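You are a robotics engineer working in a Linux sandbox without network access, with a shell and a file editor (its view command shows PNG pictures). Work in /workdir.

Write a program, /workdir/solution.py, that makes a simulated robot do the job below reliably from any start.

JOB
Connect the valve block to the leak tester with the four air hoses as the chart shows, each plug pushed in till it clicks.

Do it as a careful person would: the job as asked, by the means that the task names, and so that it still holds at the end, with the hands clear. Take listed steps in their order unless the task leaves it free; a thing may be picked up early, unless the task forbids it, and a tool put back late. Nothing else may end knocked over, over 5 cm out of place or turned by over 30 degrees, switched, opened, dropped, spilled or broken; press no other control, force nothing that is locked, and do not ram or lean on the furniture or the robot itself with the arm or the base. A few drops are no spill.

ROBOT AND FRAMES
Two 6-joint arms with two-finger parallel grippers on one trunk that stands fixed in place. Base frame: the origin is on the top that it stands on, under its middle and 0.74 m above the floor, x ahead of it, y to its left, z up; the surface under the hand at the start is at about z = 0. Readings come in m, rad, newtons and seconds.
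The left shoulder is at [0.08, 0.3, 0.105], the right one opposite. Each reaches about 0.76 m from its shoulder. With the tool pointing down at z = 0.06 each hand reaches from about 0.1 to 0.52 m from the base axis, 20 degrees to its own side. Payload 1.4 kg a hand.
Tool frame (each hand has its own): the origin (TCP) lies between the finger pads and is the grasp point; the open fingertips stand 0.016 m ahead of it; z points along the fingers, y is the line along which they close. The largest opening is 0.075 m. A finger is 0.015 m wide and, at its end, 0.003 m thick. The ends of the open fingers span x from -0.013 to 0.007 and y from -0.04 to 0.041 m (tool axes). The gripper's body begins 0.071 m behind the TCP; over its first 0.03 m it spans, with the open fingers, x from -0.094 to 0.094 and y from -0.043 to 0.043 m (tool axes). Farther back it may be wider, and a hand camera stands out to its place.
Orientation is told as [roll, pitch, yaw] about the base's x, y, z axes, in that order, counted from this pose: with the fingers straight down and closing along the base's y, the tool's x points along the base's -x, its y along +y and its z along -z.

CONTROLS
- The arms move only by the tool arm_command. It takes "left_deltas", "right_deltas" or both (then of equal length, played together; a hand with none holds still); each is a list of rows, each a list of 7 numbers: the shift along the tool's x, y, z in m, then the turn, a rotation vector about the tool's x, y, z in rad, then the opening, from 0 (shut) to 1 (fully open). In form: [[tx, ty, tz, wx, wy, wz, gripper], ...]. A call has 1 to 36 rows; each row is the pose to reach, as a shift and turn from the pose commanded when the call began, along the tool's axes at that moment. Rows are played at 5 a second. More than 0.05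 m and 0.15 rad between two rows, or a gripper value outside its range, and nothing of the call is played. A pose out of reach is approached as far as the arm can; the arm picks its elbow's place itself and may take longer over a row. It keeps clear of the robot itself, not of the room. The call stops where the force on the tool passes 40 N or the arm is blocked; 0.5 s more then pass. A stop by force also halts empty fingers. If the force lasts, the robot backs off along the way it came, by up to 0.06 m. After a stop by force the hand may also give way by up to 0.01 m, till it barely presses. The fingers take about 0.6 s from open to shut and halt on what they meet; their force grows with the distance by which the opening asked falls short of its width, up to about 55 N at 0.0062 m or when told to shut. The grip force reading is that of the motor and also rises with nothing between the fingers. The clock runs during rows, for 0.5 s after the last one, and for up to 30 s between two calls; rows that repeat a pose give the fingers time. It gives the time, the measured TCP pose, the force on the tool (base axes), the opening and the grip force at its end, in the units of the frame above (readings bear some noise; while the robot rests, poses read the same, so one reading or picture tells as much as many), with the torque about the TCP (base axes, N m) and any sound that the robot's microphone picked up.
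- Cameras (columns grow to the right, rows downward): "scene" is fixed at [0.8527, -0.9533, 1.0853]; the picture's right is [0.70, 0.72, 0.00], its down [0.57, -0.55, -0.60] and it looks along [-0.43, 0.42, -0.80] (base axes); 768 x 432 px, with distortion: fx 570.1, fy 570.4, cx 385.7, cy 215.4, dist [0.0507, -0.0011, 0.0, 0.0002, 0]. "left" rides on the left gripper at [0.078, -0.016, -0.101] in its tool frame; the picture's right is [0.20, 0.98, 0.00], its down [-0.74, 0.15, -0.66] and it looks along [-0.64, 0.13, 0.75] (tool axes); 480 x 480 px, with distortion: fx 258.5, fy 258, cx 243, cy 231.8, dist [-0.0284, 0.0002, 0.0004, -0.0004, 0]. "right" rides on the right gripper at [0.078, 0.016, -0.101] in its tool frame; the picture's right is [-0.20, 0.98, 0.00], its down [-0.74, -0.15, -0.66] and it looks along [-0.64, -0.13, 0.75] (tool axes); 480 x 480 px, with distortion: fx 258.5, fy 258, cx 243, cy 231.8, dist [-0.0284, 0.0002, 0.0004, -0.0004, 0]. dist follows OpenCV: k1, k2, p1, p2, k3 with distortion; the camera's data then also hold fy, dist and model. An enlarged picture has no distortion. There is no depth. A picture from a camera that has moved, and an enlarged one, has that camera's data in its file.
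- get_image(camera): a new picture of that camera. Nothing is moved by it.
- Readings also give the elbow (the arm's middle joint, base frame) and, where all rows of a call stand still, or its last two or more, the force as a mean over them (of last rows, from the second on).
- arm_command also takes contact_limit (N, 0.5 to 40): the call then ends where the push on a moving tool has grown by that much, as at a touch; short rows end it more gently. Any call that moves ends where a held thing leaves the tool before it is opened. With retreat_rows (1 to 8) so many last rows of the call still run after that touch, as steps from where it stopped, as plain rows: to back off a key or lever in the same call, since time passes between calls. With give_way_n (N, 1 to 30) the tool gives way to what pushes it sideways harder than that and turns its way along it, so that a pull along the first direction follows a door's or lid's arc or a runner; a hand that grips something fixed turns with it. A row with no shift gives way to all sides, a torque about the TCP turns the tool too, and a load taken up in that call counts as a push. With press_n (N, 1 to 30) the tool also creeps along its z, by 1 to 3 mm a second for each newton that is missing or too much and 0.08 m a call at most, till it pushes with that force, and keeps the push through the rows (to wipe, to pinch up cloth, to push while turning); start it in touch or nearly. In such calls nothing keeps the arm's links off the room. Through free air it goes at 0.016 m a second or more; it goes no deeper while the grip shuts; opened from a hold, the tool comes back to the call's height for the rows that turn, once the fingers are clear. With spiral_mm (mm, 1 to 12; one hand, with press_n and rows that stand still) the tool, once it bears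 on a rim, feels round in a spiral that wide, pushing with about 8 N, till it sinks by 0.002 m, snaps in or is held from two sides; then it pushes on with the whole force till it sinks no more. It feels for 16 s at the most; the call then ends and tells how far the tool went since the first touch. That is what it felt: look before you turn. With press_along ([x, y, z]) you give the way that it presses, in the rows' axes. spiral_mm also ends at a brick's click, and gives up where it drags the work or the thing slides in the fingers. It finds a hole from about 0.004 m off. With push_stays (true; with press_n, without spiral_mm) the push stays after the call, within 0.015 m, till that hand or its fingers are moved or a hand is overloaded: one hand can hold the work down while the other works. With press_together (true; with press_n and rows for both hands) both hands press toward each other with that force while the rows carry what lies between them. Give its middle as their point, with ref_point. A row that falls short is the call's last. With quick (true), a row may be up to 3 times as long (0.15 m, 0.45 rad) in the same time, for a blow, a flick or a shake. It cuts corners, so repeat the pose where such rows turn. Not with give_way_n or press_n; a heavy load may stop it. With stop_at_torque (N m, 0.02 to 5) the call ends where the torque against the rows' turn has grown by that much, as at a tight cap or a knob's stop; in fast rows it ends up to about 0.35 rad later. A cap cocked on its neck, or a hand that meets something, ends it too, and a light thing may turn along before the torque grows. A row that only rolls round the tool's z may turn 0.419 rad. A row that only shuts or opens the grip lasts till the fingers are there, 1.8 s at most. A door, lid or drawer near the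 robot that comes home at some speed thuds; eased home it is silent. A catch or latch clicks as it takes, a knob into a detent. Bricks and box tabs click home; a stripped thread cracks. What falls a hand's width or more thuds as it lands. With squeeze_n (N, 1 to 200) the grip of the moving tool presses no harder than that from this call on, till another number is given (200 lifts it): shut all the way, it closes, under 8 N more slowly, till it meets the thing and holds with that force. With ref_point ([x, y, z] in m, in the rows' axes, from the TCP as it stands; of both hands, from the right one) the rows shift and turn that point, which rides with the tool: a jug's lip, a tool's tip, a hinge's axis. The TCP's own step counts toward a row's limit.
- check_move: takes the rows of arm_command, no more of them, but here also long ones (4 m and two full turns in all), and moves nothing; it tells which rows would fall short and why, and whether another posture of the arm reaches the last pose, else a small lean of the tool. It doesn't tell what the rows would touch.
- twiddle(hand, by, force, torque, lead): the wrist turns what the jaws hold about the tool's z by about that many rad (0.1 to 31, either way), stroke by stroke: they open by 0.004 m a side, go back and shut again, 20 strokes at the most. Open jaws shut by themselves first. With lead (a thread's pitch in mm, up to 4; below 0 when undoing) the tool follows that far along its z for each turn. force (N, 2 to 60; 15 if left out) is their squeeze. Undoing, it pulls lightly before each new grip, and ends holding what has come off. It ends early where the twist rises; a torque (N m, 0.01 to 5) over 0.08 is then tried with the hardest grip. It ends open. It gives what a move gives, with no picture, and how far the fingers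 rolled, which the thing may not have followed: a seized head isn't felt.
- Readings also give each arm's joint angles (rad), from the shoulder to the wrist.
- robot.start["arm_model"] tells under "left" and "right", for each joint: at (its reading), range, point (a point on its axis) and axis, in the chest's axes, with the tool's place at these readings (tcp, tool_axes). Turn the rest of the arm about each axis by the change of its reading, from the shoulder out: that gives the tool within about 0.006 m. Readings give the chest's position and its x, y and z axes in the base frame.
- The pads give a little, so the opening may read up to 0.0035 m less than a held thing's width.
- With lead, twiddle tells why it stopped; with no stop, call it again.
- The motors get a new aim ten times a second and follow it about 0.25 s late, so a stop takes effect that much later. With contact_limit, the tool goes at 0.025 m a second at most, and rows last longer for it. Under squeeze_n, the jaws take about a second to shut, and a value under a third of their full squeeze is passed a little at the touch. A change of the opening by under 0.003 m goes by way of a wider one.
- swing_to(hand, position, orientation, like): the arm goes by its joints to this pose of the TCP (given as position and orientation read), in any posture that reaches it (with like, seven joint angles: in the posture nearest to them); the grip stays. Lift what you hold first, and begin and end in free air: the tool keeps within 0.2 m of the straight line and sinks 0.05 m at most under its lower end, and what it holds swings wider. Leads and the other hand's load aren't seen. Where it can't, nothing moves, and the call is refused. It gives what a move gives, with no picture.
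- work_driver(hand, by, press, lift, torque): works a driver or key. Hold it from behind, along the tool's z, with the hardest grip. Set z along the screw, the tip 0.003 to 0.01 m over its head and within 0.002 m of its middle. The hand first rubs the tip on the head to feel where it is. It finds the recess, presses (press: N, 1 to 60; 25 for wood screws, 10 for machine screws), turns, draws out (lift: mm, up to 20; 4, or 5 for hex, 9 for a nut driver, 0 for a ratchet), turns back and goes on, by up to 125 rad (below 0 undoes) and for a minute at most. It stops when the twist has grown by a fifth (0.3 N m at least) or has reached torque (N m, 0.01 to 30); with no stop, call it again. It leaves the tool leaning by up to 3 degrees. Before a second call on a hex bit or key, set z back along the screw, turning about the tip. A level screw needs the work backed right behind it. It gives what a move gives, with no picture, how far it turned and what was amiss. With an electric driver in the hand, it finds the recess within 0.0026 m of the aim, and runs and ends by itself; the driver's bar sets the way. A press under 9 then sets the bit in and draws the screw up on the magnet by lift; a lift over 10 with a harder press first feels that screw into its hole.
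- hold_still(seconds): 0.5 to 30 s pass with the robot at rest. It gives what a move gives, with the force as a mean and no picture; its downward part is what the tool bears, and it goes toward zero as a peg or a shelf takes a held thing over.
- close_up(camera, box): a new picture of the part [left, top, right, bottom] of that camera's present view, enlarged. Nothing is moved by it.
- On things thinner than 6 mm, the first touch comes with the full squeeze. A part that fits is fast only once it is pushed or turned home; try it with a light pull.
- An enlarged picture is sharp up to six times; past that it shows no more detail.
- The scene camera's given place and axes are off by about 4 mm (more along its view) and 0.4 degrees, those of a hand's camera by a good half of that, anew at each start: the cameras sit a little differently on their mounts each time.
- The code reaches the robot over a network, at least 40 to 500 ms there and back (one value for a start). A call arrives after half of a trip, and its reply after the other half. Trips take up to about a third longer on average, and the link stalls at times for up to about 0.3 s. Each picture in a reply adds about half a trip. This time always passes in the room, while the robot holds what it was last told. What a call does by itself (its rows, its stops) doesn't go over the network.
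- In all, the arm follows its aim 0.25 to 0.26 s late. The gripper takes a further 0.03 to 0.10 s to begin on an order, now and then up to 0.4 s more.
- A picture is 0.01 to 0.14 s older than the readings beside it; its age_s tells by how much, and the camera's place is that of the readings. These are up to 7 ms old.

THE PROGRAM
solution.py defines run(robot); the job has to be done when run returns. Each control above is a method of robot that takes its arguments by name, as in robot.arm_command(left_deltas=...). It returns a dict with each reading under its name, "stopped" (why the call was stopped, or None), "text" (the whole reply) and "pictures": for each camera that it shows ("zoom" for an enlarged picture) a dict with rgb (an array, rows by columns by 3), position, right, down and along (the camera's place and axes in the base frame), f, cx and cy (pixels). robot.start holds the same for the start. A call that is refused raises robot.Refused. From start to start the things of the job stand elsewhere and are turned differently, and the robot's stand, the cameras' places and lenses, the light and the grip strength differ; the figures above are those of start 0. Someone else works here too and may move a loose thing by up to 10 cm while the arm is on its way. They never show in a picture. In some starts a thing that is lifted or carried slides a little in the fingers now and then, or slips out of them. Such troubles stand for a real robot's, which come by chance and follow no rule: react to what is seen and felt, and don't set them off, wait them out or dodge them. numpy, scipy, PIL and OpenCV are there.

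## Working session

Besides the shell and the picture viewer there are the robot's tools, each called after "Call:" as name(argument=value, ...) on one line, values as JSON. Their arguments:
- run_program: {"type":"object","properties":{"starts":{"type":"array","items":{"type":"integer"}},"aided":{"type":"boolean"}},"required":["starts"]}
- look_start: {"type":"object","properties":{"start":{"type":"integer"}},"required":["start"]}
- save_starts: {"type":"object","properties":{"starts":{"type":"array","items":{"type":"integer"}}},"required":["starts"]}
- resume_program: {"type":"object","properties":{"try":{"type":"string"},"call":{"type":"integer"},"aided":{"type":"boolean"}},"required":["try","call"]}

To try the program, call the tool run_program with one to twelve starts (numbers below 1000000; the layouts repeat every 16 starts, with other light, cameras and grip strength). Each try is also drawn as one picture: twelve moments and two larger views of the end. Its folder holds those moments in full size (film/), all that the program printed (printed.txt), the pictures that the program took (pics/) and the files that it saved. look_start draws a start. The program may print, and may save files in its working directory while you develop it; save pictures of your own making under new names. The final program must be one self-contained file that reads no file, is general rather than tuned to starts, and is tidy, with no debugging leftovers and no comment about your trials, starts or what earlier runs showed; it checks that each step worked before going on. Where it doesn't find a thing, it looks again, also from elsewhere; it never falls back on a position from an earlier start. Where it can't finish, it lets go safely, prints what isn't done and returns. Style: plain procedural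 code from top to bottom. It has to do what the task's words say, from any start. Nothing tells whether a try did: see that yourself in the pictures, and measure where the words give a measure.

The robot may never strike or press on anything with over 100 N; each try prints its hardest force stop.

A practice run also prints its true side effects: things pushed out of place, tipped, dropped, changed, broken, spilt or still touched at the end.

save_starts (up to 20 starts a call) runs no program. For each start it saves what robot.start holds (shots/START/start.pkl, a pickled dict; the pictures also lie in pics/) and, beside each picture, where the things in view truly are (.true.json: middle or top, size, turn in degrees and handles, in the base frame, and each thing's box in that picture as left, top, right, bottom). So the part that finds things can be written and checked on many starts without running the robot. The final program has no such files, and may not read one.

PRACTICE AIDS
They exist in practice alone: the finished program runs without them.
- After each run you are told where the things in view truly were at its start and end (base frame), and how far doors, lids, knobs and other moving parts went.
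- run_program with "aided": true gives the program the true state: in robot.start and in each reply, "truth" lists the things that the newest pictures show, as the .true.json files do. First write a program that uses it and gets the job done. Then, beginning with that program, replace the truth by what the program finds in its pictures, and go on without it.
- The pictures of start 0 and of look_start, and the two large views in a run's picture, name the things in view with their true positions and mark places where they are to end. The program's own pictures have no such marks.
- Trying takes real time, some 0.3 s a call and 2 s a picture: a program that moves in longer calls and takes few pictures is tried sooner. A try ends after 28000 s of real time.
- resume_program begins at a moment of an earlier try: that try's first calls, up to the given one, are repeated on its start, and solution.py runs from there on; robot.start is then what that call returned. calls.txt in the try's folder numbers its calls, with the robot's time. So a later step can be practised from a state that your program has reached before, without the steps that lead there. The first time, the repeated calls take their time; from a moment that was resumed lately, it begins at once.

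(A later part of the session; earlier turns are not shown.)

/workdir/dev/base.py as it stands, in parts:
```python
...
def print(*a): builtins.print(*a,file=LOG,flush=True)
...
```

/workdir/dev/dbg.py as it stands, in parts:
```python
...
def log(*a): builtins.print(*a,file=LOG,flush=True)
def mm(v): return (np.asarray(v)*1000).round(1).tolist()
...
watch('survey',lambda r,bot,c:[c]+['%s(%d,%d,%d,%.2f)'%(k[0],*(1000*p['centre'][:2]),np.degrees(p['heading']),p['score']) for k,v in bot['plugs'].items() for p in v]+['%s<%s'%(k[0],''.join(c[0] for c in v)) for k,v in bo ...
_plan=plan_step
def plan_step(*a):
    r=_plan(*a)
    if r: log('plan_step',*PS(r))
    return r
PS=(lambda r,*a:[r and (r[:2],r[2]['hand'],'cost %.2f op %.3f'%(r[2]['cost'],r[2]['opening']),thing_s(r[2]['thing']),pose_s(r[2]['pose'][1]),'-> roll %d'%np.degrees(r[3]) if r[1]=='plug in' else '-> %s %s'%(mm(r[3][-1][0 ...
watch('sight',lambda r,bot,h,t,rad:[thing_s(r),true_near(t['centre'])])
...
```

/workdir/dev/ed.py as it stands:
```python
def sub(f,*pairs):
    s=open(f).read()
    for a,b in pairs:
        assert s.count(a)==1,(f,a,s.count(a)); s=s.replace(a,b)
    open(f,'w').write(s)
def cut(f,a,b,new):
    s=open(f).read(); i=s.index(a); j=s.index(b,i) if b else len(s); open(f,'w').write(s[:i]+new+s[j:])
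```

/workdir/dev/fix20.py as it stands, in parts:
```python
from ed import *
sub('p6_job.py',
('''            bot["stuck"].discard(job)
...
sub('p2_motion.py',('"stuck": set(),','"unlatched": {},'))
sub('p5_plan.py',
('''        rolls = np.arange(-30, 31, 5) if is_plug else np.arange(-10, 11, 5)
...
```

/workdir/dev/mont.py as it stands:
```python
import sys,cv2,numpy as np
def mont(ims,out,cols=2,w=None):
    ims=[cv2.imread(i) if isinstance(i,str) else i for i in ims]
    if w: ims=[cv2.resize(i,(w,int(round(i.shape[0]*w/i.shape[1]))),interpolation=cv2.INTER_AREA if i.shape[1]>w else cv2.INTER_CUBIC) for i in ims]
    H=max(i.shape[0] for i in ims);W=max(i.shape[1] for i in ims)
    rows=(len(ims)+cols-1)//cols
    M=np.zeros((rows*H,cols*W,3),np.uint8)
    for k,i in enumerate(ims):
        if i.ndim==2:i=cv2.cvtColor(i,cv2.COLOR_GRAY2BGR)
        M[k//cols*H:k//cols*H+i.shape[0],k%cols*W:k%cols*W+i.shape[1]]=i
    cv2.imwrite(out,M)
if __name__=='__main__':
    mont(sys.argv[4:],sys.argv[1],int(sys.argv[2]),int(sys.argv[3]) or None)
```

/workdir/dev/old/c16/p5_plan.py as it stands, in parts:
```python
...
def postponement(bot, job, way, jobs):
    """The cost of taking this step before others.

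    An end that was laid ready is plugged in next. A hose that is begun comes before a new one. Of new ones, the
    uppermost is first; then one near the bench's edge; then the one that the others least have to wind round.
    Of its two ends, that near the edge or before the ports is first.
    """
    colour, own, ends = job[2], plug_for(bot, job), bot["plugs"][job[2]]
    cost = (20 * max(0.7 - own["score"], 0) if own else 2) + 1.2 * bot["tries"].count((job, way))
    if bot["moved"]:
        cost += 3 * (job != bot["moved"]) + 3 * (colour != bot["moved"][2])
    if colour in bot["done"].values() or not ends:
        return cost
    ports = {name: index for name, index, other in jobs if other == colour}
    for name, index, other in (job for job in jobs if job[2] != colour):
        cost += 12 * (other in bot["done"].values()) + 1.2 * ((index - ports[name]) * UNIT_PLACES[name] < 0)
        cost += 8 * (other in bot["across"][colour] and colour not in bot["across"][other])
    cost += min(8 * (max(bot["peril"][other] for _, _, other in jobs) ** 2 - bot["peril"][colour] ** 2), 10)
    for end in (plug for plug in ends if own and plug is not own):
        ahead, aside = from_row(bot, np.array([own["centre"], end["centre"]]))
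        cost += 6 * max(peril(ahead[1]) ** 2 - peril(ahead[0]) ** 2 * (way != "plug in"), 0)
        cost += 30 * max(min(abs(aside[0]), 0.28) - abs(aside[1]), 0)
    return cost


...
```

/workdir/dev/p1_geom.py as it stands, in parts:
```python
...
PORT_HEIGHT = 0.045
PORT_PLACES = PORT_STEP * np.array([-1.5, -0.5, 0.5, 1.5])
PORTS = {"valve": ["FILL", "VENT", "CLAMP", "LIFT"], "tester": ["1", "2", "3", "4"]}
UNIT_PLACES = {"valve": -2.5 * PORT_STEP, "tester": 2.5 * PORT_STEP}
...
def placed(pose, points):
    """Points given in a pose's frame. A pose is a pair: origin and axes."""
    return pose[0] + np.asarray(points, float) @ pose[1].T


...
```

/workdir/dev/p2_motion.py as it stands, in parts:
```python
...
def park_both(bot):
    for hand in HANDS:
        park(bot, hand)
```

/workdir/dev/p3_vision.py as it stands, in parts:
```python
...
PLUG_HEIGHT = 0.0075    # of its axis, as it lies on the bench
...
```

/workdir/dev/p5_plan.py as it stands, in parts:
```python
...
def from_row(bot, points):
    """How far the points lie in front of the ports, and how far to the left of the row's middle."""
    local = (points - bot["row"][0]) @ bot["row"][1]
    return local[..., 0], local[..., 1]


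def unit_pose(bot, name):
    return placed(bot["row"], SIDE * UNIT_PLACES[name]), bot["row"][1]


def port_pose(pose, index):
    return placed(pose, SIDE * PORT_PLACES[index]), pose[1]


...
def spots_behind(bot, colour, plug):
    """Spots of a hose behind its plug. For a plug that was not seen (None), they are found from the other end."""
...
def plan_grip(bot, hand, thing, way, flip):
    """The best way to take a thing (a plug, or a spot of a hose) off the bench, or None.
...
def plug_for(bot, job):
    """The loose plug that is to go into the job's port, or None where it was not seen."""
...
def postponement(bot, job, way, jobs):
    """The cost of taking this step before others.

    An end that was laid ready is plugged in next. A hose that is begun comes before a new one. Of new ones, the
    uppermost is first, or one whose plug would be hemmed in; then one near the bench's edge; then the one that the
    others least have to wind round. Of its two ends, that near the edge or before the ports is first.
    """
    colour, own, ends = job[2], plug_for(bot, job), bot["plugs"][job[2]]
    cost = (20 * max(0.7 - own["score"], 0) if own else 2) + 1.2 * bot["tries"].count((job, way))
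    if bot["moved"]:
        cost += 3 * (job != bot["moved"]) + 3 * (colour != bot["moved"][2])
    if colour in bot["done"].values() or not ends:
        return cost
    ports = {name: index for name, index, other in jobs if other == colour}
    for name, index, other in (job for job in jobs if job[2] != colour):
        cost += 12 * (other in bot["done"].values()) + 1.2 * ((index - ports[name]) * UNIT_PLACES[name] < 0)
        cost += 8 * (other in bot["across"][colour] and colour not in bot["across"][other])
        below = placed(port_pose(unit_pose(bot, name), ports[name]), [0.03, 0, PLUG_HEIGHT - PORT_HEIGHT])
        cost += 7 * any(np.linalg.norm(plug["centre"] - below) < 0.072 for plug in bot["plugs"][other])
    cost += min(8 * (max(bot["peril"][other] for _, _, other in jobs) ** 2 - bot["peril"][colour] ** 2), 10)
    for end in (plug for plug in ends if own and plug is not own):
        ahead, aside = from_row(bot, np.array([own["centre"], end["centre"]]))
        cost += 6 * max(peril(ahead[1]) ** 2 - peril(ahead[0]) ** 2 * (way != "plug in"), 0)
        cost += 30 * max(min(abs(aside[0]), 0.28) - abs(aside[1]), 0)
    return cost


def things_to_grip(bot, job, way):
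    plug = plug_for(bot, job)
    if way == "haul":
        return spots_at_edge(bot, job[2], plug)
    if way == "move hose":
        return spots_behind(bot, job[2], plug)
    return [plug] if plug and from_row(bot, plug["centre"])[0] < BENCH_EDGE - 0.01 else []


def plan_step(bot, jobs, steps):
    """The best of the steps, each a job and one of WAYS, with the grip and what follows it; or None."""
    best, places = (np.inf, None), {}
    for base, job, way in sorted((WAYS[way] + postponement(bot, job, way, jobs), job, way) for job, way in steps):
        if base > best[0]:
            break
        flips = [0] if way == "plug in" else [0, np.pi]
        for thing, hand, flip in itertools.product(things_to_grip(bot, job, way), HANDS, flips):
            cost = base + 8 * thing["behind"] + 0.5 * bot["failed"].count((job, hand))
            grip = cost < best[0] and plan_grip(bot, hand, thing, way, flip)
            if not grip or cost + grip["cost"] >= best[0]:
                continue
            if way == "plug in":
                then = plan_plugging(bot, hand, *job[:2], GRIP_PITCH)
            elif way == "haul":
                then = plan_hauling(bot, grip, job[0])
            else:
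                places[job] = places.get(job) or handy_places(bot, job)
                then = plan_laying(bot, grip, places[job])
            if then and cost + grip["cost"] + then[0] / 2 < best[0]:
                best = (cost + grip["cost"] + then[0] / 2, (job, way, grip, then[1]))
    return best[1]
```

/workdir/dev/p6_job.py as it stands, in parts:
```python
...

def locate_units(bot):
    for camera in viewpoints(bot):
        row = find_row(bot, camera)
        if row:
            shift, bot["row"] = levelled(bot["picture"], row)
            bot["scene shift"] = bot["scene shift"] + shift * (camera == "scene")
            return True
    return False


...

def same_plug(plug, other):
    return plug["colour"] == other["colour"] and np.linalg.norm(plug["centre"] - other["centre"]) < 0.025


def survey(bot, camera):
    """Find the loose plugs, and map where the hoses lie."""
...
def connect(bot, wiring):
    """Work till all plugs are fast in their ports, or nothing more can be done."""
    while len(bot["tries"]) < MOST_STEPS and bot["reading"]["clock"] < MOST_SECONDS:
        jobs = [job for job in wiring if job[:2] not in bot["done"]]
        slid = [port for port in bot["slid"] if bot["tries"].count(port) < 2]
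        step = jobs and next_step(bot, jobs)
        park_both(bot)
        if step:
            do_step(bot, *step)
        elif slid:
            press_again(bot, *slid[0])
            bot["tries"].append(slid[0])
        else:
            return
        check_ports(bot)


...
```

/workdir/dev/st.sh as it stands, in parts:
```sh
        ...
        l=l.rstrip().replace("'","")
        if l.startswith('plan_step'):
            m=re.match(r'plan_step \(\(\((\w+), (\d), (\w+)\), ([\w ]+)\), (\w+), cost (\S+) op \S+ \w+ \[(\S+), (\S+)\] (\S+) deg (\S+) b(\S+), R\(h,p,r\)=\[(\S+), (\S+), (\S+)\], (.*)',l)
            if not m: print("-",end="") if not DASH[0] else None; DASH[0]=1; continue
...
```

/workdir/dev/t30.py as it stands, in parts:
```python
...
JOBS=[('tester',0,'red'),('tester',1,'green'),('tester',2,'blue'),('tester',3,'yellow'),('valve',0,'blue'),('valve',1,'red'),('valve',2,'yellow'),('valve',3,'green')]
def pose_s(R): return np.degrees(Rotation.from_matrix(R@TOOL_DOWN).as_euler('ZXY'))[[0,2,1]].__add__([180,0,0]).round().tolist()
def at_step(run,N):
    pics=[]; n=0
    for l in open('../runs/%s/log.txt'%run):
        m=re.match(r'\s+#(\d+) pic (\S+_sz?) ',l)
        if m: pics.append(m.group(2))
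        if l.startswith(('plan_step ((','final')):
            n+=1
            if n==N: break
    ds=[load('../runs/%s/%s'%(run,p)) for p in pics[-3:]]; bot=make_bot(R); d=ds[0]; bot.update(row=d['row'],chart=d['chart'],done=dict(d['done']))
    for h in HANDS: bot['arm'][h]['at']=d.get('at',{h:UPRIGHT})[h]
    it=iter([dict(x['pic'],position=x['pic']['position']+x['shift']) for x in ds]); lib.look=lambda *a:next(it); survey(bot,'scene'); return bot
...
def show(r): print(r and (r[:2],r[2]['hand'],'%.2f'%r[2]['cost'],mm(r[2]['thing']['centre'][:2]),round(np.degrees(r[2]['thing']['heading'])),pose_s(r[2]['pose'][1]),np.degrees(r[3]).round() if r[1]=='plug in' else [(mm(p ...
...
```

```bash
cd /workdir/dev; python3 top.py 042_start186 13 14 15 17 18 19; ./step.sh 042_start190 5 0 | cut -c1-130
```

```text
plan_step (((valve,1,red),plug in),right,cost 2.60 op 0.026,red [477.9,-725.6] 253 deg 0.89 b0.00,R(h,p,r)=[248.0,3.0,-20.0],-> ro
  078_r sight red [460.6,-730.5] 253 deg 0.95 b0.00 (true,r,[467.0,-725.0,8.0],90)
  079_r sight red [457.8,-730.9] 251 deg 0.91 b0.00 (true,r,[467.0,-725.0,8.0],90)
  touch_bench True dz [2.2,-0.0,-0.5]
  grip_on_bench True 0.0147 dz [3.7,-1.5,-1.6] F [2.0,-3.1,1.4]
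 take True
  080_rz gripped_plug tip [26.2,1.9,16.9] pitch 3.3 ahead 15.0
  081_rz gripped_plug tip [26.7,2.3,13.9] pitch -1.4 ahead 14.4
  082 [32.9,0.9,2.7] u[0.1,1.8,0.7] T374,-438,47 82
  083 [9.9,-0.8,1.5] u[-0.1,2.3,0.6] T351,-439,45 84
  084 [4.8,-1.5,0.6] u[0.1,2.6,0.5] T346,-440,44 84
  085 [0.8,1.0,-0.8] u[0.1,2.0,0.5] T342,-437,43 85
  086 [2.1,0.5,-0.6] u[-0.1,2.2,0.8] T343,-438,43 84
 line_up True
  087 [-2.4,-0.5,0.9] u[0.0,2.3,0.5] T339,-439,45 84
  088 [-2.4,-0.6,0.4] u[0.1,2.4,0.4] T339,-439,44 83
  089 [-3.1,-0.8,-0.1] u[0.1,1.8,0.3] T339,-439,45 81
  090 [-3.1,-1.1,-0.2] u[0.3,2.1,0.3] T338,-439,45 81
  091 [-3.2,-1.3,-0.3] u[0.6,2.5,0.3] T338,-440,45 81
  092 [-2.9,-1.4,-0.2] u[0.1,2.2,0.4] T339,-440,46 81
  093 [-2.9,-1.2,0.8] u[0.1,2.3,0.4] T338,-439,47 81
  094 [-3.2,-0.9,0.9] u[0.1,2.4,0.5] T338,-439,47 81
  095 [-4.5,0.1,1.2] u[0.0,2.1,0.5] T337,-438,48 82
  096 [-6.6,0.4,2.1] u[0.0,2.0,0.3] T335,-438,48 81
  097 [-8.3,0.4,1.9] u[0.3,2.2,0.2] T333,-438,48 81
  098 [-10.1,0.4,1.9] u[0.5,2.2,0.2] T332,-438,48 82
  099 [-10.3,0.4,1.9] u[0.9,2.5,0.3] T331,-438,48 82
  100 [-10.7,0.5,2.0] u[1.0,3.3,0.2] T331,-438,48 82
  101 [-11.4,0.4,1.8] u[1.2,2.7,0.3] T330,-438,48 82
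  102 [-11.0,0.4,1.8] u[-0.0,2.2,0.4] T330,-438,48 82
 push_home False
  103 [-10.8,0.3,2.0] u[-0.1,1.2,0.7] T331,-438,47 84
  104 [-10.7,0.3,2.0] u[-0.3,0.8,0.8] T331,-438,47 84
  105? [70.6,-15.7,7.0] u[-0.3,0.8,0.8] T413,-451,62 67
  106_rz gripped_plug tip [25.9,2.2,17.2] pitch 2.9 ahead 14.8
  107 [26.0,2.7,-0.4] u[-0.2,2.7,0.7] T366,-436,46 87
  108 [7.3,-0.8,0.2] u[0.1,3.0,0.6] T347,-439,45 89
  109 [3.9,-0.8,0.2] u[0.1,2.6,0.7] T344,-440,45 89
 line_up True
  110 [-4.2,0.5,0.3] u[0.1,3.2,0.5] T336,-438,45 89
  111 [-8.2,0.5,0.3] u[0.1,3.5,0.4] T332,-438,46 87
  112 [-9.4,0.6,0.3] u[0.2,3.4,0.4] T331,-438,46 88
  113 [-10.8,0.6,0.3] u[0.5,3.3,0.3] T330,-438,46 88
  114 [-15.2,0.5,0.3] u[0.7,3.6,0.4] T325,-438,45 89
  115 [-15.1,0.6,0.3] u[0.0,3.1,0.6] T325,-438,45 89
  116 [-15.1,0.6,0.3] u[-0.2,2.3,0.8] T325,-438,45 89
 push_home True
 plug_in True
do_step True t=286 real=585 call=272
```

View /workdir/view/a.png

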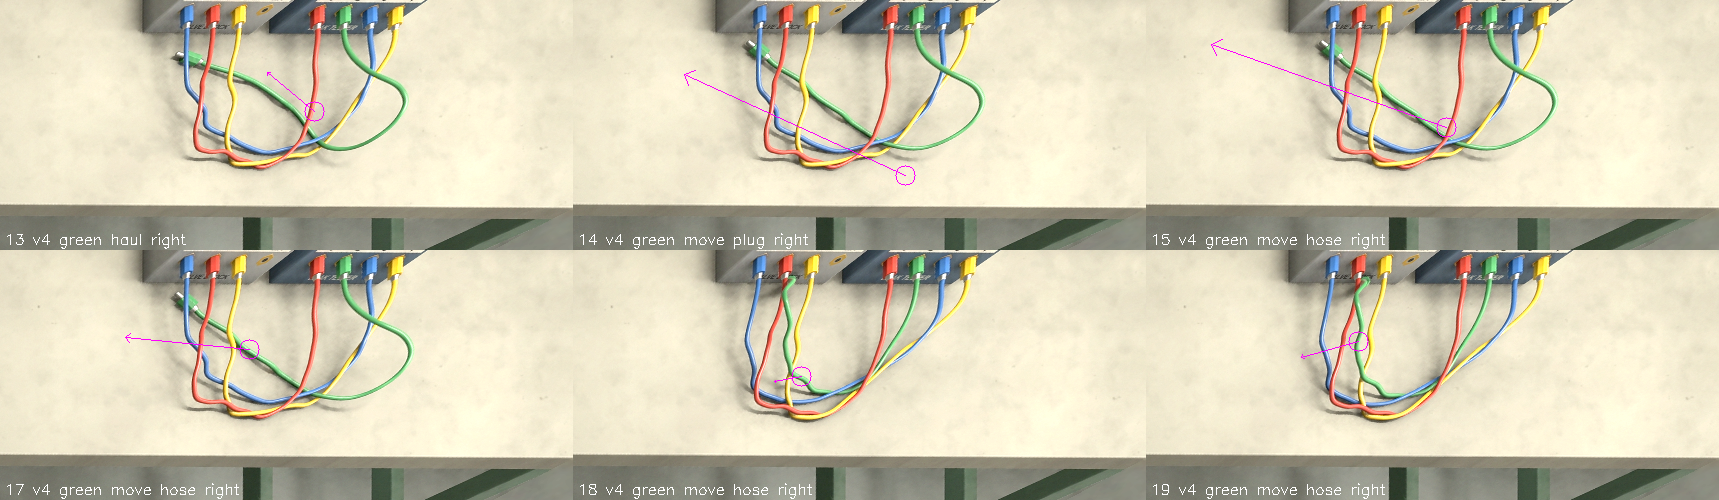

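```bash
cd /workdir/dev; ./step.sh 042_start186 19 0 | cut -c1-150 | head -5; ./step.sh 035_start138 11 0 | cut -c1-150 | head -5;  ./step.sh 040_start173 22 0 | cut -c1-150 | head -5; a=$(./step.sh 042_start186 19 0 | grep sight | awk '{print $1}'); b=$(./step.sh 035_start138 11 0 | grep sight | awk '{print $1}'); python3 mont.py ../view/a.png 3 400 $(for p in $a; do echo ../runs/042_start186/$p.png; done) $(for p in $b; do echo ../runs/035_start138/$p.png; done)
```

```text
plan_step (((valve,3,green),move hose),right,cost 0.17 op 0.022,green [434.5,-397.4] 175 deg 0.00 b0.21,R(h,p,r)=[176.0,0.0,0.0],-> [463.9,-500.5,37.3
  771_r sight None (true,g,[328.0,-395.0,15.0],56)
 take False
 put_back None
do_step False t=1263 real=2581 call=1185
plan_step (((valve,3,green),move hose),right,cost 2.88 op 0.015,green [415.0,-380.2] -141 deg 0.00 b0.06,R(h,p,r)=[219.0,10.0,0.0],-> [426.9,-527.8,25
  164_r sight None (true,g,[374.0,-433.0,8.0],90)
 take False
 put_back None
do_step False t=491 real=1359 call=396
plan_step (((tester,2,blue),move hose),right,cost 0.52 op 0.022,blue [461.0,-145.3] 117 deg 0.00 b0.18,R(h,p,r)=[118.0,0.0,10.0],-> [423.7,-147.0,35.5
  380_r sight blue [448.6,-151.9] 145 deg 0.00 b0.18 (true,b,[328.0,-162.0,46.0],88)
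  381_r sight blue [459.8,-135.3] 125 deg 0.00 b0.18 (true,b,[328.0,-162.0,45.0],89)
  382_r sight None (true,b,[328.0,-162.0,45.0],89)
 take False
```

View /workdir/view/a.png

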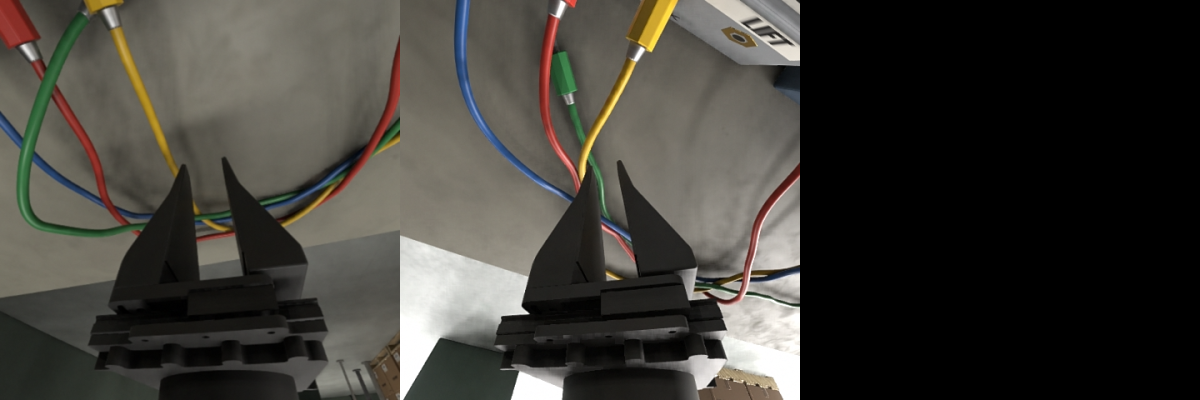

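```bash
cd /workdir/dev; cat > fix21.py <<'P'
from ed import *
sub('p5_plan.py',
('''    uppermost is first, or one whose plug would be hemmed in; then one near the bench's edge; then the one that the
    others least have to wind round. Of its two ends, that near the edge or before the ports is first.
''','''    uppermost is first; then one near the bench's edge; then the one that the others least have to wind round.
    Of its two ends, that near the edge or before the ports is first.
'''),
('''        below = placed(port_pose(unit_pose(bot, name), ports[name]), [0.03, 0, PLUG_HEIGHT - PORT_HEIGHT])
        cost += 7 * any(np.linalg.norm(plug["centre"] - below) < 0.072 for plug in bot["plugs"][other])
''',''),
('''            cost = base + 8 * thing["behind"] + 0.5 * bot["failed"].count((job, hand))
''','''            cost = base + 8 * thing["behind"] + 0.5 * bot["failed"].count((job, hand)) \\
                + sum(same_thing(thing, missed) for missed in bot["missed"])
'''),
('''def things_to_grip(''','''def hems_in(bot, port, plug):
    """Whether a hose in that port would keep a hand from the loose plug: it lies below it or nearer the middle."""
    ahead, aside = from_row(bot, plug["centre"])
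    place = UNIT_PLACES[port[0]] + PORT_PLACES[port[1]]
    return np.hypot(max(ahead - 0.06, 0), aside - np.clip(aside, *sorted((0, place)))) < 0.08


def same_thing(thing, other):
    return thing["colour"] == other["colour"] and np.linalg.norm(thing["centre"] - other["centre"]) < 0.025


def things_to_grip('''),
('''    return best[1]
''','''    return best[1]


def plan_clearing(bot, jobs, job, way):
    """A step that lays aside a plug which the given step would hem in, or None."""
    plugs = {other: plug_for(bot, other) for other in jobs if way == "plug in" and other[2] != job[2]}
    blocked = [other for other, plug in plugs.items() if plug and plug["score"] > 0.75 and hems_in(bot, job, plug)]
    steps = itertools.product(blocked, ["move plug", "move hose"])
    return plan_step(bot, jobs, [step for step in steps if bot["tries"].count(step) < 2])
'''))
s=open('p6_job.py').read()
s=s.replace('''def same_plug(plug, other):
    return plug["colour"] == other["colour"] and np.linalg.norm(plug["centre"] - other["centre"]) < 0.025


''','').replace('same_plug(','same_thing(')
open('p6_job.py','w').write(s)
sub('p6_job.py',
('''        park_both(bot)
        if step:
''','''        clearing = step and plan_clearing(bot, jobs, *step[:2])
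        park_both(bot)
        if clearing:
            do_step(bot, *clearing)
            bot["moved"] = step[0]
        elif step:
'''))
sub('dbg.py',
('''_plan=plan_step
def plan_step(*a):
    r=_plan(*a)
    if r: log('plan_step',*PS(r))
    return r
''','''_do=do_step
def do_step(bot,*r):
    log('plan_step',*PS(r)); return _do(bot,*r)
_pc=plan_clearing
def plan_clearing(bot,jobs,*a):
    r=_pc(bot,jobs,*a)
    if r: log('clearing for',a)
    return r
'''))
sub('st.sh',("""        if l.startswith('plan_step'):""","""        if l.startswith('clearing'): print('   {'+l+'}')
        if l.startswith('plan_step'):"""))
P
python3 fix21.py; cat > t65.py <<'P'
from t30 import *
# where would clearing have been triggered in past runs
for run in sorted(os.listdir('../runs')):
    if not re.match(r'0(3[5-7]|4[02])_',run): continue
    n=0; cam=None; seen=set()
    for l in open('../runs/%s/log.txt'%run):
        l=l.replace("'","")
        if l.startswith('survey'): cam=l.split()[1]; sv=l
        if l.startswith('locate_units'): row=np.array(eval(re.search(r'\[.*?\]',l).group()))/1000
        m=re.match(r'plan_step \(\(\((\w+), (\d), (\w+)\), ([\w ]+)\)',l)
        if not m: continue
        n+=1; job=(m.group(1),int(m.group(2)),m.group(3))
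        if m.group(4)!='plug in' or cam!='scene': continue
        for c,x,y,sc in re.findall(r'(\w)\((-?\d+),(-?\d+),-?\d+,(\S+)\)',sv):
            if c!=job[2][0] and c not in seen and float(sc)>0.75 and hems_in(dict(row=(row,np.eye(3))),job,dict(centre=np.array([int(x),int(y),7])/1000)):
                seen.add(c); bot=at_step(run,n); print(int(run.split('start')[1])%16,run,n,job,c,x,y,end=' ')
                show(plan_clearing(bot,[j for j in JOBS if j[:2] not in bot['done']],job,'plug in'))
P
python3 t65.py | sed 's/np.float64//g; s/\.0,/,/g; s/\.0\]/]/g; s/'"'"'//g' | sort -n | cut -c1-230
```

```text
0 036_start144 9 (tester, 2, blue) y 353 -102 (((tester, 3, yellow), move plug), left, 2.02, [353.9, -102.3], 88, [78, -35, -15], [([380, 30.4, 70.5], [80, -35, 0]), ([380, 30.4, 20.5], [80, -35, 0])])
0 037_start160 8 (tester, 2, blue) y 350 -100 (((tester, 3, yellow), move plug), left, 1.78, [350.9, -100.6], 86, [236, 15, 0], [([398, 19.5, 70.5], [240, 15, 0]), ([398, 19.5, 20.5], [240, 15, 0])])
0 040_start176 8 (tester, 2, blue) y 353 -99 (((tester, 3, yellow), move plug), left, 1.91, [353.2, -99.8], 88, [78, -35, -15], [([378.8, 33, 70.5], [80, -35, 0]), ([378.8, 33, 20.5], [80, -35, 0])])
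1 035_start129 3 (valve, 1, red) b 371 -514 (((valve, 0, blue), move plug), right, 0.48, [371.9, -514.2], 270, [90, 0, -5], [([335.5, -608.7, 70], [40, 0, 0]), ([335.5, -608.7, 20], [40, 0, 0])])
1 035_start145 4 (valve, 1, red) b 377 -508 (((valve, 0, blue), move plug), right, 0.54, [377.2, -508], 270, [90, 0, -5], [([341.3, -602, 70], [40, 0, 0]), ([341.3, -602, 20], [40, 0, 0])])
1 037_start161 3 (valve, 1, red) b 362 -500 (((valve, 0, blue), move plug), right, 0.40, [362.9, -500.7], 268, [88, -5, -10], [([325.5, -592.1, 70.5], [40, -5, 0]), ([325.5, -592.1, 20.5], [40, -5, 0])])
1 040_start177 3 (valve, 1, red) b 374 -508 (((valve, 0, blue), move plug), right, 0.23, [374.9, -508.6], 268, [88, -5, -10], [([339.3, -602.8, 70.5], [40, -5, 0]), ([339.3, -602.8, 20.5], [40, -5, 0])])
3 035_start131 4 (valve, 1, red) b 344 -486 (((valve, 0, blue), move plug), right, 2.32, [345.3, -486.7], 272, [92, -20, -25], [([356.5, -578.1, 71.1], [40, -20, 0]), ([356.5, -578.1, 21.1], [40, -20, 0])])
3 037_start163 4 (valve, 1, red) b 349 -483 (((valve, 0, blue), move plug), right, 2.42, [349.7, -483.3], 272, [92, -20, -25], [([339.9, -589.5, 71.1], [40, -20, 0]), ([339.9, -589.5, 21.1], [40, -20, 0])])
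3 040_start179 4 (valve, 1, red) b 332 -497 (((valve, 0, blue), move plug), right, 2.33, [332.9, -497.5], 270, [90, -20, -25], [([345.3, -588.3, 71.1], [40, -20, 0]), ([345.3, -588.3, 21.1], [40, -20, 0])])
3 042_start195 6 (valve, 1, red) b 355 -495 (((valve, 0, blue), move plug), right, 2.52, [355.7, -495.4], 272, [92, -20, -25], [([447, -496.8, 71.1], [60, -20, 0]), ([447, -496.8, 21.1], [60, -20, 0])])
3 042_start211 6 (valve, 1, red) b 350 -482 (((valve, 0, blue), move plug), right, 2.83, [350.7, -482.3], 270, [90, -20, -25], [([443.2, -492, 71.1], [60, -20, 0]), ([443.2, -492, 21.1], [60, -20, 0])])
3 042_start227 5 (valve, 1, red) b 331 -498 (((valve, 0, blue), move plug), right, 2.32, [331.6, -498.4], 272, [92, -15, -25], [([343.5, -591.1, 71], [40, -15, 0]), ([343.5, -591.1, 21], [40, -15, 0])])
4 036_start132 4 (tester, 1, green) y 344 -116 (((tester, 3, yellow), move plug), right, 1.18, [344.4, -116.5], 90, [100, 10, -15], [([264.8, 54.9, 70.5], [120, 10, 0]), ([264.8, 54.9, 20.5], [120, 10, 0])])
4 037_start164 5 (tester, 1, green) y 340 -152 (((tester, 3, yellow), move hose), right, 0.78, [342.6, -191.8], 88, [88, 0, -10], [([334.9, -1.4, 85.2], [120, 0, 18]), ([334.9, -1.4, 24.3], [120, 0, 18])])
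4 040_start180 5 (tester, 1, green) y 354 -132 (((tester, 3, yellow), move hose), right, 0.98, [353.9, -170.6], 87, [97, 5, -10], [([350.6, 3.8, 91], [120, -9, 18]), ([350.6, 3.8, 30.1], [120, -9, 18])])
4 042_start196 5 (tester, 1, green) y 353 -134 (((tester, 3, yellow), move plug), left, 2.55, [353.6, -134.1], 88, [88, -35, -15], [([330.4, 48.8, 70.5], [100, -35, 0]), ([330.4, 48.8, 20.5], [100, -35, 0])])
6 036_start134 5 (tester, 2, blue) y 379 -109 (((tester, 3, yellow), move plug), left, 0.62, [379.6, -109.2], 92, [92, -25, -5], [([360.2, 37.3, 71], [100, -25, 0]), ([360.2, 37.3, 21], [100, -25, 0])])
6 036_start134 7 (tester, 3, yellow) g 439 -92 (((tester, 1, green), move plug), left, 0.62, [439.2, -92], 82, [82, -15, 15], [([281.1, 21, 71], [160, -15, 0]), ([281.1, 21, 21], [160, -15, 0])])
6 037_start166 5 (tester, 2, blue) y 378 -98 (((tester, 3, yellow), move plug), left, 0.58, [378.8, -98.2], 92, [92, -25, -5], [([378.8, 35.4, 71], [80, -25, 0]), ([378.8, 35.4, 21], [80, -25, 0])])
6 040_start182 5 (tester, 2, blue) y 378 -102 (((tester, 3, yellow), move plug), left, 0.58, [378.3, -102.6], 90, [90, -25, -5], [([378.8, 30.4, 71], [80, -25, 0]), ([378.8, 30.4, 21], [80, -25, 0])])
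6 040_start182 7 (tester, 3, yellow) g 437 -85 (((tester, 1, green), move plug), left, 0.53, [437.8, -85.4], 81, [81, -20, 10], [([278.5, 44.5, 71.1], [140, -20, 0]), ([278.5, 44.5, 21.1], [140, -20, 0])])
10 035_start138 4 (valve, 2, yellow) g 346 -451 (((valve, 3, green), move hose), right, 1.40, [382.3, -264.7], -93, [97, 5, 0], [([447.9, -270.9, 137.5], [80, 5, 0]), ([447.9, -270.9, 36.6], [80, 5, 0])])
10 036_start154 4 (valve, 2, yellow) g 349 -467 (((valve, 3, green), move hose), right, 1.09, [391.3, -279.6], -96, [94, 5, 5], [([452.9, -286.3, 137.5], [80, 5, 0]), ([452.9, -286.3, 36.6], [80, 5, 0])])
10 037_start170 4 (valve, 2, yellow) g 339 -465 (((valve, 3, green), move hose), right, 0.08, [414, -147.4], -90, [90, 5, -5], [([465.7, -131, 188.8], [80, 19, 0]), ([465.7, -131, 52.9], [80, 19, 0])])
10 042_start186 3 (valve, 2, yellow) g 357 -469 (((valve, 3, green), move hose), left, 0.28, [416.1, -88.5], -113, [247, 10, -5], [([511.3, -65.6, 208.4], [260, 24, -36]), ([511.3, -65.6, 57.5], [260, 24, -36])])
11 035_start123 3 (tester, 1, green) y 367 -143 (((tester, 3, yellow), move plug), right, 0.60, [367.8, -143.7], 88, [98, 15, -10], [([350.5, 34.7, 77.2], [120, 1, 18]), ([350.5, 34.7, 27.2], [120, 1, 18])])
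11 036_start139 3 (tester, 1, green) y 364 -139 (((tester, 3, yellow), move plug), right, 0.60, [364.6, -139.9], 88, [98, 15, -10], [([348.7, 39.3, 77.2], [120, 1, 18]), ([348.7, 39.3, 27.2], [120, 1, 18])])
11 037_start171 3 (tester, 1, green) y 386 -137 (((tester, 3, yellow), move plug), right, 0.59, [386.6, -137.2], 88, [98, 20, -5], [([296.9, 45.8, 75.3], [140, 6, -0]), ([296.9, 45.8, 25.3], [140, 6, -0])])
11 042_start187 3 (tester, 1, green) y 366 -150 (((tester, 3, yellow), move plug), right, 0.57, [366.6, -150.4], 88, [98, 15, -10], [([370, 31.1, 77.2], [120, 1, 18]), ([370, 31.1, 27.2], [120, 1, 18])])
12 035_start156 6 (tester, 3, yellow) b 337 -55 (((tester, 2, blue), move plug), right, 0.71, [337.3, -55.8], 88, [278, 5, -15], [([330.4, 9.7, 72.4], [300, 5, -18]), ([330.4, 9.7, 22.4], [300, 5, -18])])
12 036_start172 7 (tester, 3, yellow) b 362 -71 (((tester, 2, blue), move plug), right, 0.17, [362.8, -71.2], 92, [272, 0, -5], [([283.4, 40, 70], [320, 0, 0]), ([283.4, 40, 20], [320, 0, 0])])
12 042_start188 7 (tester, 3, yellow) b 357 -66 (((tester, 2, blue), move plug), right, 0.29, [357.3, -66.3], 92, [272, 0, -10], [([354, 28.7, 72.2], [280, 0, -18]), ([354, 28.7, 22.2], [280, 0, -18])])
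13 042_start189 2 (valve, 1, red) b 437 -478 (((valve, 0, blue), move plug), right, 0.03, [438, -478.7], 281, [101, 0, 0], [([451.8, -446.3, 70], [80, 0, 0]), ([451.8, -446.3, 20], [80, 0, 0])])
15 035_start127 8 (tester, 2, blue) y 343 -95 (((tester, 3, yellow), move plug), left, 2.82, [343.4, -95.4], 94, [94, -30, -25], [([337.1, 44.9, 70.9], [100, -30, 0]), ([337.1, 44.9, 20.9], [100, -30, 0])])
15 040_start175 7 (tester, 2, blue) y 340 -101 (((tester, 3, yellow), move plug), left, 2.98, [340.9, -101.1], 94, [94, -30, -25], [([354, 40.4, 70.9], [100, -30, 0]), ([354, 40.4, 20.9], [100, -30, 0])])
```

```bash
cd /workdir/dev; cat > t66.py <<'P'
from t30 import *
ims=[]
for run,n in (('042_start186',1),('042_start186',3),('042_start186',5),('035_start138',4),('036_start154',4),('037_start170',4)):
    bot=at_step(run,n); job=('valve',3,'green'); plug=plug_for(bot,job)
    print(run,n,mm(plug['centre']),round(plug['score'],2))
    for way,flip in (('plug in',0),('move plug',0),('move plug',np.pi)):
        g=plan_grip(bot,'right',plug,way,flip); print('   ',way,flip>0,g and ('%.2f'%g['cost'],pose_s(g['pose'][1]),round(g['opening'],3)))
    print('    hose',[(round(t['behind'],2),min([round(g['cost'],1) for g in (plan_grip(bot,'right',t,'move hose',f) for f in (0,np.pi)) if g],default=None)) for t in spots_behind(bot,'green',plug)[:7]].__repr__().replace('np.float64',''))
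    m=np.dstack([bot['map']['blue'],bot['map']['green'],np.maximum(bot['map']['red'],bot['map']['yellow'])])[40:120,150:290]
    ims.append(cv2.resize((m*255).astype(np.uint8),None,fx=3,fy=3,interpolation=cv2.INTER_NEAREST))
mont(ims,'../view/a.png',3)
P
python3 t66.py
```

```text
042_start186 1 [353.9, -471.6, 7.5] 0.95
    plug in False ('2.37', [234.0, 3.0, 15.0], np.float64(0.027))
    move plug False ('1.47', [234.0, 20.0, 10.0], np.float64(0.027))
    move plug True ('3.27', [74.0, -25.0, -20.0], np.float64(0.027))
    hose [((0.04), (3.4)), ((0.06), (1.2)), ((0.08), (5.0)), ((0.1), (5.0)), ((0.12), (1.0)), ((0.14), (0.3)), ((0.16), (0.0))]
042_start186 3 [357.8, -469.8, 7.5] 0.86
    plug in False ('7.23', [261.0, 3.0, 20.0], np.float64(0.024))
    move plug False ('6.77', [261.0, 15.0, 20.0], np.float64(0.024))
    move plug True ('7.21', [81.0, -20.0, -20.0], np.float64(0.024))
    hose [((0.04), (5.6)), ((0.06), (5.3)), ((0.1), (5.0)), ((0.12), (5.0)), ((0.14), (5.0)), ((0.16), (5.1)), ((0.18), (3.1))]
042_start186 5 [356.5, -471.2, 7.5] 0.91
    plug in False ('7.54', [252.0, 3.0, 15.0], np.float64(0.026))
    move plug False ('7.31', [257.0, 5.0, 20.0], np.float64(0.024))
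    move plug True ('7.43', [77.0, -25.0, -20.0], np.float64(0.024))
    hose [((0.04), (7.6)), ((0.06), (7.0)), ((0.08), None), ((0.14), (5.0)), ((0.16), (5.0)), ((0.18), (5.1)), ((0.2), (4.2))]
035_start138 4 [346.5, -450.5, 7.5] 0.89
    plug in False ('6.74', [261.0, 3.0, 20.0], np.float64(0.024))
    move plug False ('6.49', [261.0, 15.0, 20.0], np.float64(0.031))
    move plug True ('6.86', [81.0, -20.0, -20.0], np.float64(0.031))
    hose [((0.04), (5.5)), ((0.06), (5.3)), ((0.1), (5.0)), ((0.12), (5.0)), ((0.14), (5.0)), ((0.16), (5.0)), ((0.18), (2.2))]
036_start154 4 [349.1, -467.7, 7.5] 0.89
    plug in False ('7.13', [261.0, 3.0, 20.0], np.float64(0.024))
    move plug False ('6.77', [261.0, 15.0, 20.0], np.float64(0.024))
    move plug True ('7.15', [81.0, -20.0, -20.0], np.float64(0.024))
    hose [((0.04), (5.5)), ((0.06), (5.2)), ((0.08), (5.1)), ((0.1), (5.0)), ((0.12), (5.0)), ((0.14), (5.0)), ((0.16), (5.0))]
037_start170 4 [340.0, -465.6, 7.5] 0.96
    plug in False ('6.70', [257.0, 3.0, 20.0], np.float64(0.031))
    move plug False ('6.29', [247.0, 20.0, 15.0], np.float64(0.034))
    move plug True ('6.77', [77.0, -20.0, -20.0], np.float64(0.031))
    hose [((0.04), (5.4)), ((0.06), (5.2)), ((0.08), (5.1)), ((0.12), (5.0)), ((0.14), (5.0)), ((0.16), (5.0)), ((0.18), (5.0))]
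```

View /workdir/view/a.png

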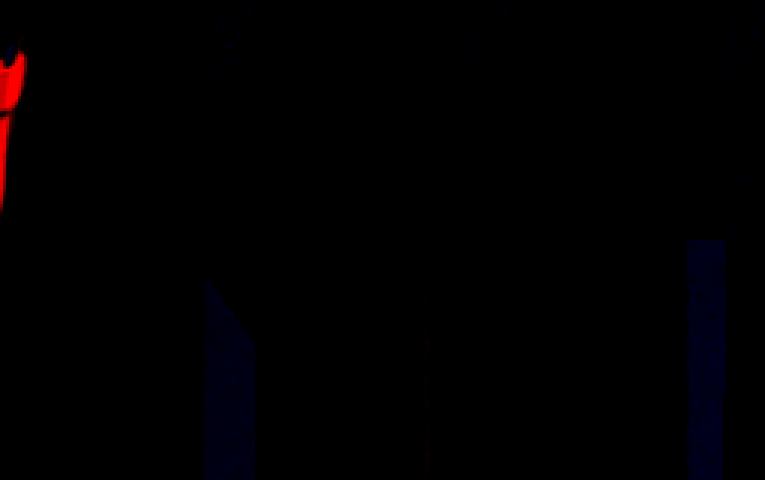

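```bash
cd /workdir/dev; fs=""; for a in "036_start141 3" "037_start161 5" "030_start88 4"; do ./step.sh $a 1 | cut -c1-120 | sed -n '2,11p' | grep -v "take\|put_back"; set -- $a; p=$(./step.sh $a 0 | grep " sight" | tail -1 | awk '{print $1}'); fs="$fs ../runs/$1/$p.png"; echo; done; python3 mont.py ../view/a.png 3 420 $fs
```

```text
    #87 t=140.0 (7s) arm_c r n=16 [317.7,74.2,69.5] F [-2.0,-2.7,-1.8] op 0.033
  036_r sight red [321.7,83.9] 115 deg 0.94 b0.00 (true,r,[310.0,77.0,8.0],86)
    #89 t=142.4 (1s) arm_c r n=3 [322.2,77.5,40.1] F [0.4,-0.8,0.8] op 0.033
  037_r sight red [321.4,83.2] 115 deg 0.93 b0.00 (true,r,[310.0,77.0,8.0],86)
    #91 t=144.9 (3s) arm_c r n=6 [322.4,79.8,25.3] F [-0.3,-1.2,3.2] op 0.0328
    #92 t=145.8 (2s) arm_c r n=1 [322.5,80.2,24.8] F [-0.3,-2.6,9.8] op 0.0329
    #93 t=147.3 (3s) arm_c r n=1 [325.7,84.5,25.5] F [0.5,-1.6,6.0] op 0.0206
    #94 t=148.4 (3s) arm_c r n=1 [325.1,85.6,28.0] F [-0.1,-1.0,6.7] op 0.0
  grip_on_bench False 0.0 dz [3.5,6.7,8.9] F [-0.1,-1.0,6.7]

    #177 t=218.6 (5s) arm_c l n=13 [442.0,29.9,70.0] F [-5.1,4.0,-2.4] op 0.0324
  079_l sight yellow [457.4,34.0] 92 deg 0.95 b0.00 (true,y,[457.0,27.0,8.0],85)
    #179 t=220.9 (2s) arm_c l n=4 [455.5,32.1,41.6] F [-0.5,-0.7,1.4] op 0.0324
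  080_l sight yellow [457.7,36.1] 94 deg 0.92 b0.00 (true,y,[457.0,27.0,8.0],85)
    #181 t=223.5 (3s) arm_c l n=6 [455.0,32.5,31.8] F [-0.2,-1.6,7.5] op 0.0324
    #182 t=224.3 (1s) arm_c l n=1 [455.2,32.6,31.5] F [-0.3,-3.4,11.8] op 0.0324
    #183 t=225.1 (2s) arm_c l n=1 [461.9,36.5,30.1] F [1.3,-0.1,9.8] op 0.0201
    #184 t=226.1 (3s) arm_c l n=1 [466.8,36.1,27.2] F [-0.6,-0.4,5.5] op 0.0
  grip_on_bench False 0.0 dz [11.2,3.9,8.0] F [-0.6,-0.4,5.5]

    #98 t=162.1 (3s) arm_c r n=11 [333.7,-671.3,69.9] F [-3.7,2.9,-1.8] op 0.0321
  041_r sight red [323.1,-680.6] 238 deg 0.96 b0.00 (true,r,[343.0,-675.0,10.0],80)
    #100 t=164.6 (2s) arm_c r n=4 [325.4,-675.6,37.9] F [4.7,-4.6,0.8] op 0.0321
  042_r sight red [325.0,-679.2] 235 deg 0.94 b0.00 (true,r,[343.0,-675.0,10.0],80)
    #102 t=167.5 (3s) arm_c r n=6 [327.8,-676.0,32.4] F [1.2,-0.5,7.8] op 0.0325
    #103 t=168.4 (1s) arm_c r n=1 [326.5,-676.9,32.2] F [2.9,-0.1,13.7] op 0.0325
    #104 t=169.5 (3s) arm_c r n=1 [334.1,-682.7,26.0] F [-0.6,0.2,2.0] op 0.0
  grip_on_bench False 0.0 dz [6.7,-6.4,9.8] F [-0.6,0.2,2.0]
    #105 t=171.0 (3s) arm_c r n=1 [337.4,-683.9,21.4] F [0.8,0.0,-0.5] op 0.024
```

View /workdir/view/a.png

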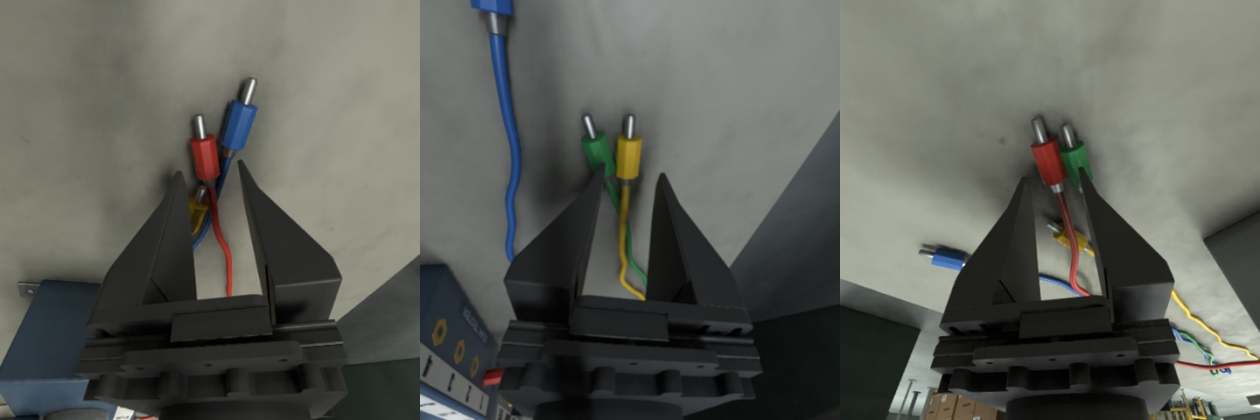

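```bash
cd /workdir/dev; cat > fix22.py <<'P'
from ed import *
cut('p5_plan.py','def hems_in(','def same_thing(','''def below_ports(bot, job):
    """Whether the job's plug is seen lying where the hoses in the other ports would keep a hand from it."""
    plug = plug_for(bot, job)
    if not plug or plug["score"] < 0.75:
        return False
    ahead, aside = from_row(bot, plug["centre"])
    places = [UNIT_PLACES[name] + PORT_PLACES[k] for name in PORTS for k in range(4) if (name, k) != job[:2]]
    return np.hypot(max(ahead - 0.03, 0), aside - np.clip(aside, min(places), max(places))) < 0.065


''')
cut('p5_plan.py','def plan_clearing(',None,'''def plan_clearing(bot, jobs, next_job):
    """A step that lays aside a plug of a later job before it is hemmed in, or None."""
    steps = [(job, "move plug") for job in jobs if job != next_job and below_ports(bot, job)]
    return plan_step(bot, jobs, [step for step in steps if bot["tries"].count(step) < 2])


''')
sub('p6_job.py',
('''        clearing = step and plan_clearing(bot, jobs, *step[:2])
''','''        clearing, laid_ready = step and plan_clearing(bot, jobs, step[0]), bot["moved"]
'''),
('''            bot["moved"] = step[0]
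''','''            bot["moved"] = laid_ready
'''))
P
python3 fix22.py; cat > t65.py <<'P'
from t30 import *
for run in sorted(os.listdir('../runs')):
    if not re.match(r'0(3[5-7]|4[02])_',run): continue
    n=0; cam=None; seen=set()
    for l in open('../runs/%s/log.txt'%run):
        l=l.replace("'","")
        if l.startswith('survey'): cam=l.split()[1]; sv=l
        if l.startswith('locate_units'): row=np.array(eval(re.search(r'\[.*?\]',l).group()))/1000
        m=re.match(r'plan_step \(\(\((\w+), (\d), (\w+)\), ([\w ]+)\)',l)
        if not m: continue
        n+=1; job=(m.group(1),int(m.group(2)),m.group(3))
        if cam!='scene': continue
        for c,x,y,sc in re.findall(r'(\w)\((-?\d+),(-?\d+),-?\d+,(\S+)\)',sv):
            other=[j for j in JOBS if j[2][0]==c and (j[0]=='valve')==(int(y)<-300)][0]
            if other!=job and c not in seen and below_ports(dict(row=(row,np.eye(3)),done={0:other[2]},plugs={other[2]:[dict(centre=np.array([int(x),int(y),7])/1000,score=float(sc))]}),other):
                seen.add(c); bot=at_step(run,n); print(int(run.split('start')[1])%16,run,n,job[0][0],job[2][0],c,x,y,end=' ')
                r=plan_clearing(bot,[j for j in JOBS if j[:2] not in bot['done']],job)
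                print(r and (r[0][2],r[2]['hand'],'%.2f'%r[2]['cost'],pose_s(r[2]['pose'][1]),mm(r[3][-1][0]),pose_s(r[3][-1][1])))
P
python3 t65.py | sed 's/np.float64//g; s/\.0,/,/g; s/\.0\]/]/g; s/'"'"'//g' | sort -n | cut -c1-230
```

```text
0 036_start144 1 t g y 355 -102 (yellow, left, 1.81, [236, 10, 0], [341.9, 46.9, 20.5], [240, 10, 0])
0 037_start160 1 t g y 351 -100 (yellow, left, 1.78, [236, 15, 0], [338, 49.5, 20.5], [240, 15, 0])
0 040_start176 1 t g y 353 -99 (yellow, left, 1.84, [78, -35, -15], [338.8, 47.9, 20.5], [80, -35, 0])
3 035_start131 1 v g b 345 -486 (blue, right, 2.34, [92, -20, -25], [356.5, -578.1, 21.1], [40, -20, 0])
3 037_start163 1 v g b 349 -483 (blue, right, 2.42, [92, -20, -25], [339.9, -589.5, 21.1], [40, -20, 0])
3 040_start179 1 v g b 333 -497 (blue, right, 2.25, [92, -15, -25], [344.7, -588.8, 21], [40, -15, 0])
3 042_start195 1 v g b 355 -496 (blue, right, 2.50, [270, 10, 25], [351.2, -599.3, 20.5], [220, 10, 0])
3 042_start211 1 v g b 350 -483 (blue, right, 2.66, [270, 10, 25], [346.8, -593.9, 20.5], [220, 10, 0])
3 042_start227 1 v g b 331 -497 (blue, right, 2.34, [92, -15, -25], [343.5, -591.1, 21], [40, -15, 0])
4 036_start132 1 t r y 344 -116 (yellow, right, 1.07, [90, 15, -20], [424.3, -140.7, 20.5], [100, 15, 0])
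4 037_start164 1 t r y 340 -152 (yellow, left, 1.81, [88, -35, -15], [314, 28.1, 20.5], [100, -35, 0])
4 040_start180 1 t r y 354 -132 (yellow, right, 1.10, [98, 20, -15], [292.9, 40.8, 25.3], [120, 6, 0])
4 042_start196 1 t r y 353 -134 (yellow, right, 1.00, [98, 15, -15], [273.7, 56.4, 20.5], [120, 15, 0])
10 035_start138 1 t r g 342 -454 (green, right, 1.35, [236, 25, 10], [437, -461.1, 20.2], [240, 25, 0])
10 035_start138 1 t r y 374 -146 (green, right, 1.35, [236, 25, 10], [437, -461.1, 20.2], [240, 25, 0])
10 036_start154 1 t r g 345 -469 (green, right, 1.42, [234, 20, 10], [441.6, -477.1, 20.4], [240, 20, 0])
10 036_start154 1 t r y 375 -163 (green, right, 1.42, [234, 20, 10], [441.6, -477.1, 20.4], [240, 20, 0])
10 037_start170 1 t r g 335 -465 (green, right, 1.35, [234, 20, 10], [430.5, -472.2, 20.4], [240, 20, 0])
10 037_start170 1 t r y 366 -158 (green, right, 1.35, [234, 20, 10], [430.5, -472.2, 20.4], [240, 20, 0])
10 042_start186 1 t r g 353 -471 (green, right, 1.47, [234, 20, 10], [449.3, -481.7, 20.4], [240, 20, 0])
10 042_start186 1 t r y 386 -169 (green, right, 1.47, [234, 20, 10], [449.3, -481.7, 20.4], [240, 20, 0])
11 035_start123 1 v g y 367 -143 (yellow, right, 0.60, [98, 15, -10], [274.7, 49.2, 20.5], [120, 15, 0])
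11 036_start139 1 v g y 364 -140 (yellow, right, 0.62, [98, 15, -10], [272.9, 53.9, 20.5], [120, 15, 0])
11 037_start171 1 v g y 386 -137 (yellow, right, 0.60, [98, 20, -5], [315.8, 44.6, 25.3], [120, 6, 0])
11 042_start187 1 v g y 366 -150 (yellow, right, 0.57, [98, 15, -10], [350, 31, 27.2], [120, 1, 18])
12 035_start156 1 t r b 337 -55 (blue, right, 0.71, [278, 5, -15], [330.4, 9.7, 22.4], [300, 5, -18])
12 036_start172 1 t r b 367 -71 (blue, right, 0.28, [270, 0, -10], [283.4, 40, 20], [320, 0, 0])
12 042_start188 1 t r b 359 -66 (blue, right, 0.29, [270, 0, -10], [354, 28.7, 22.2], [280, 0, -18])
13 040_start173 2 v r r 400 -91 (red, left, 0.39, [88, -15, 10], [273.5, 90.8, 21], [140, -15, 0])
```

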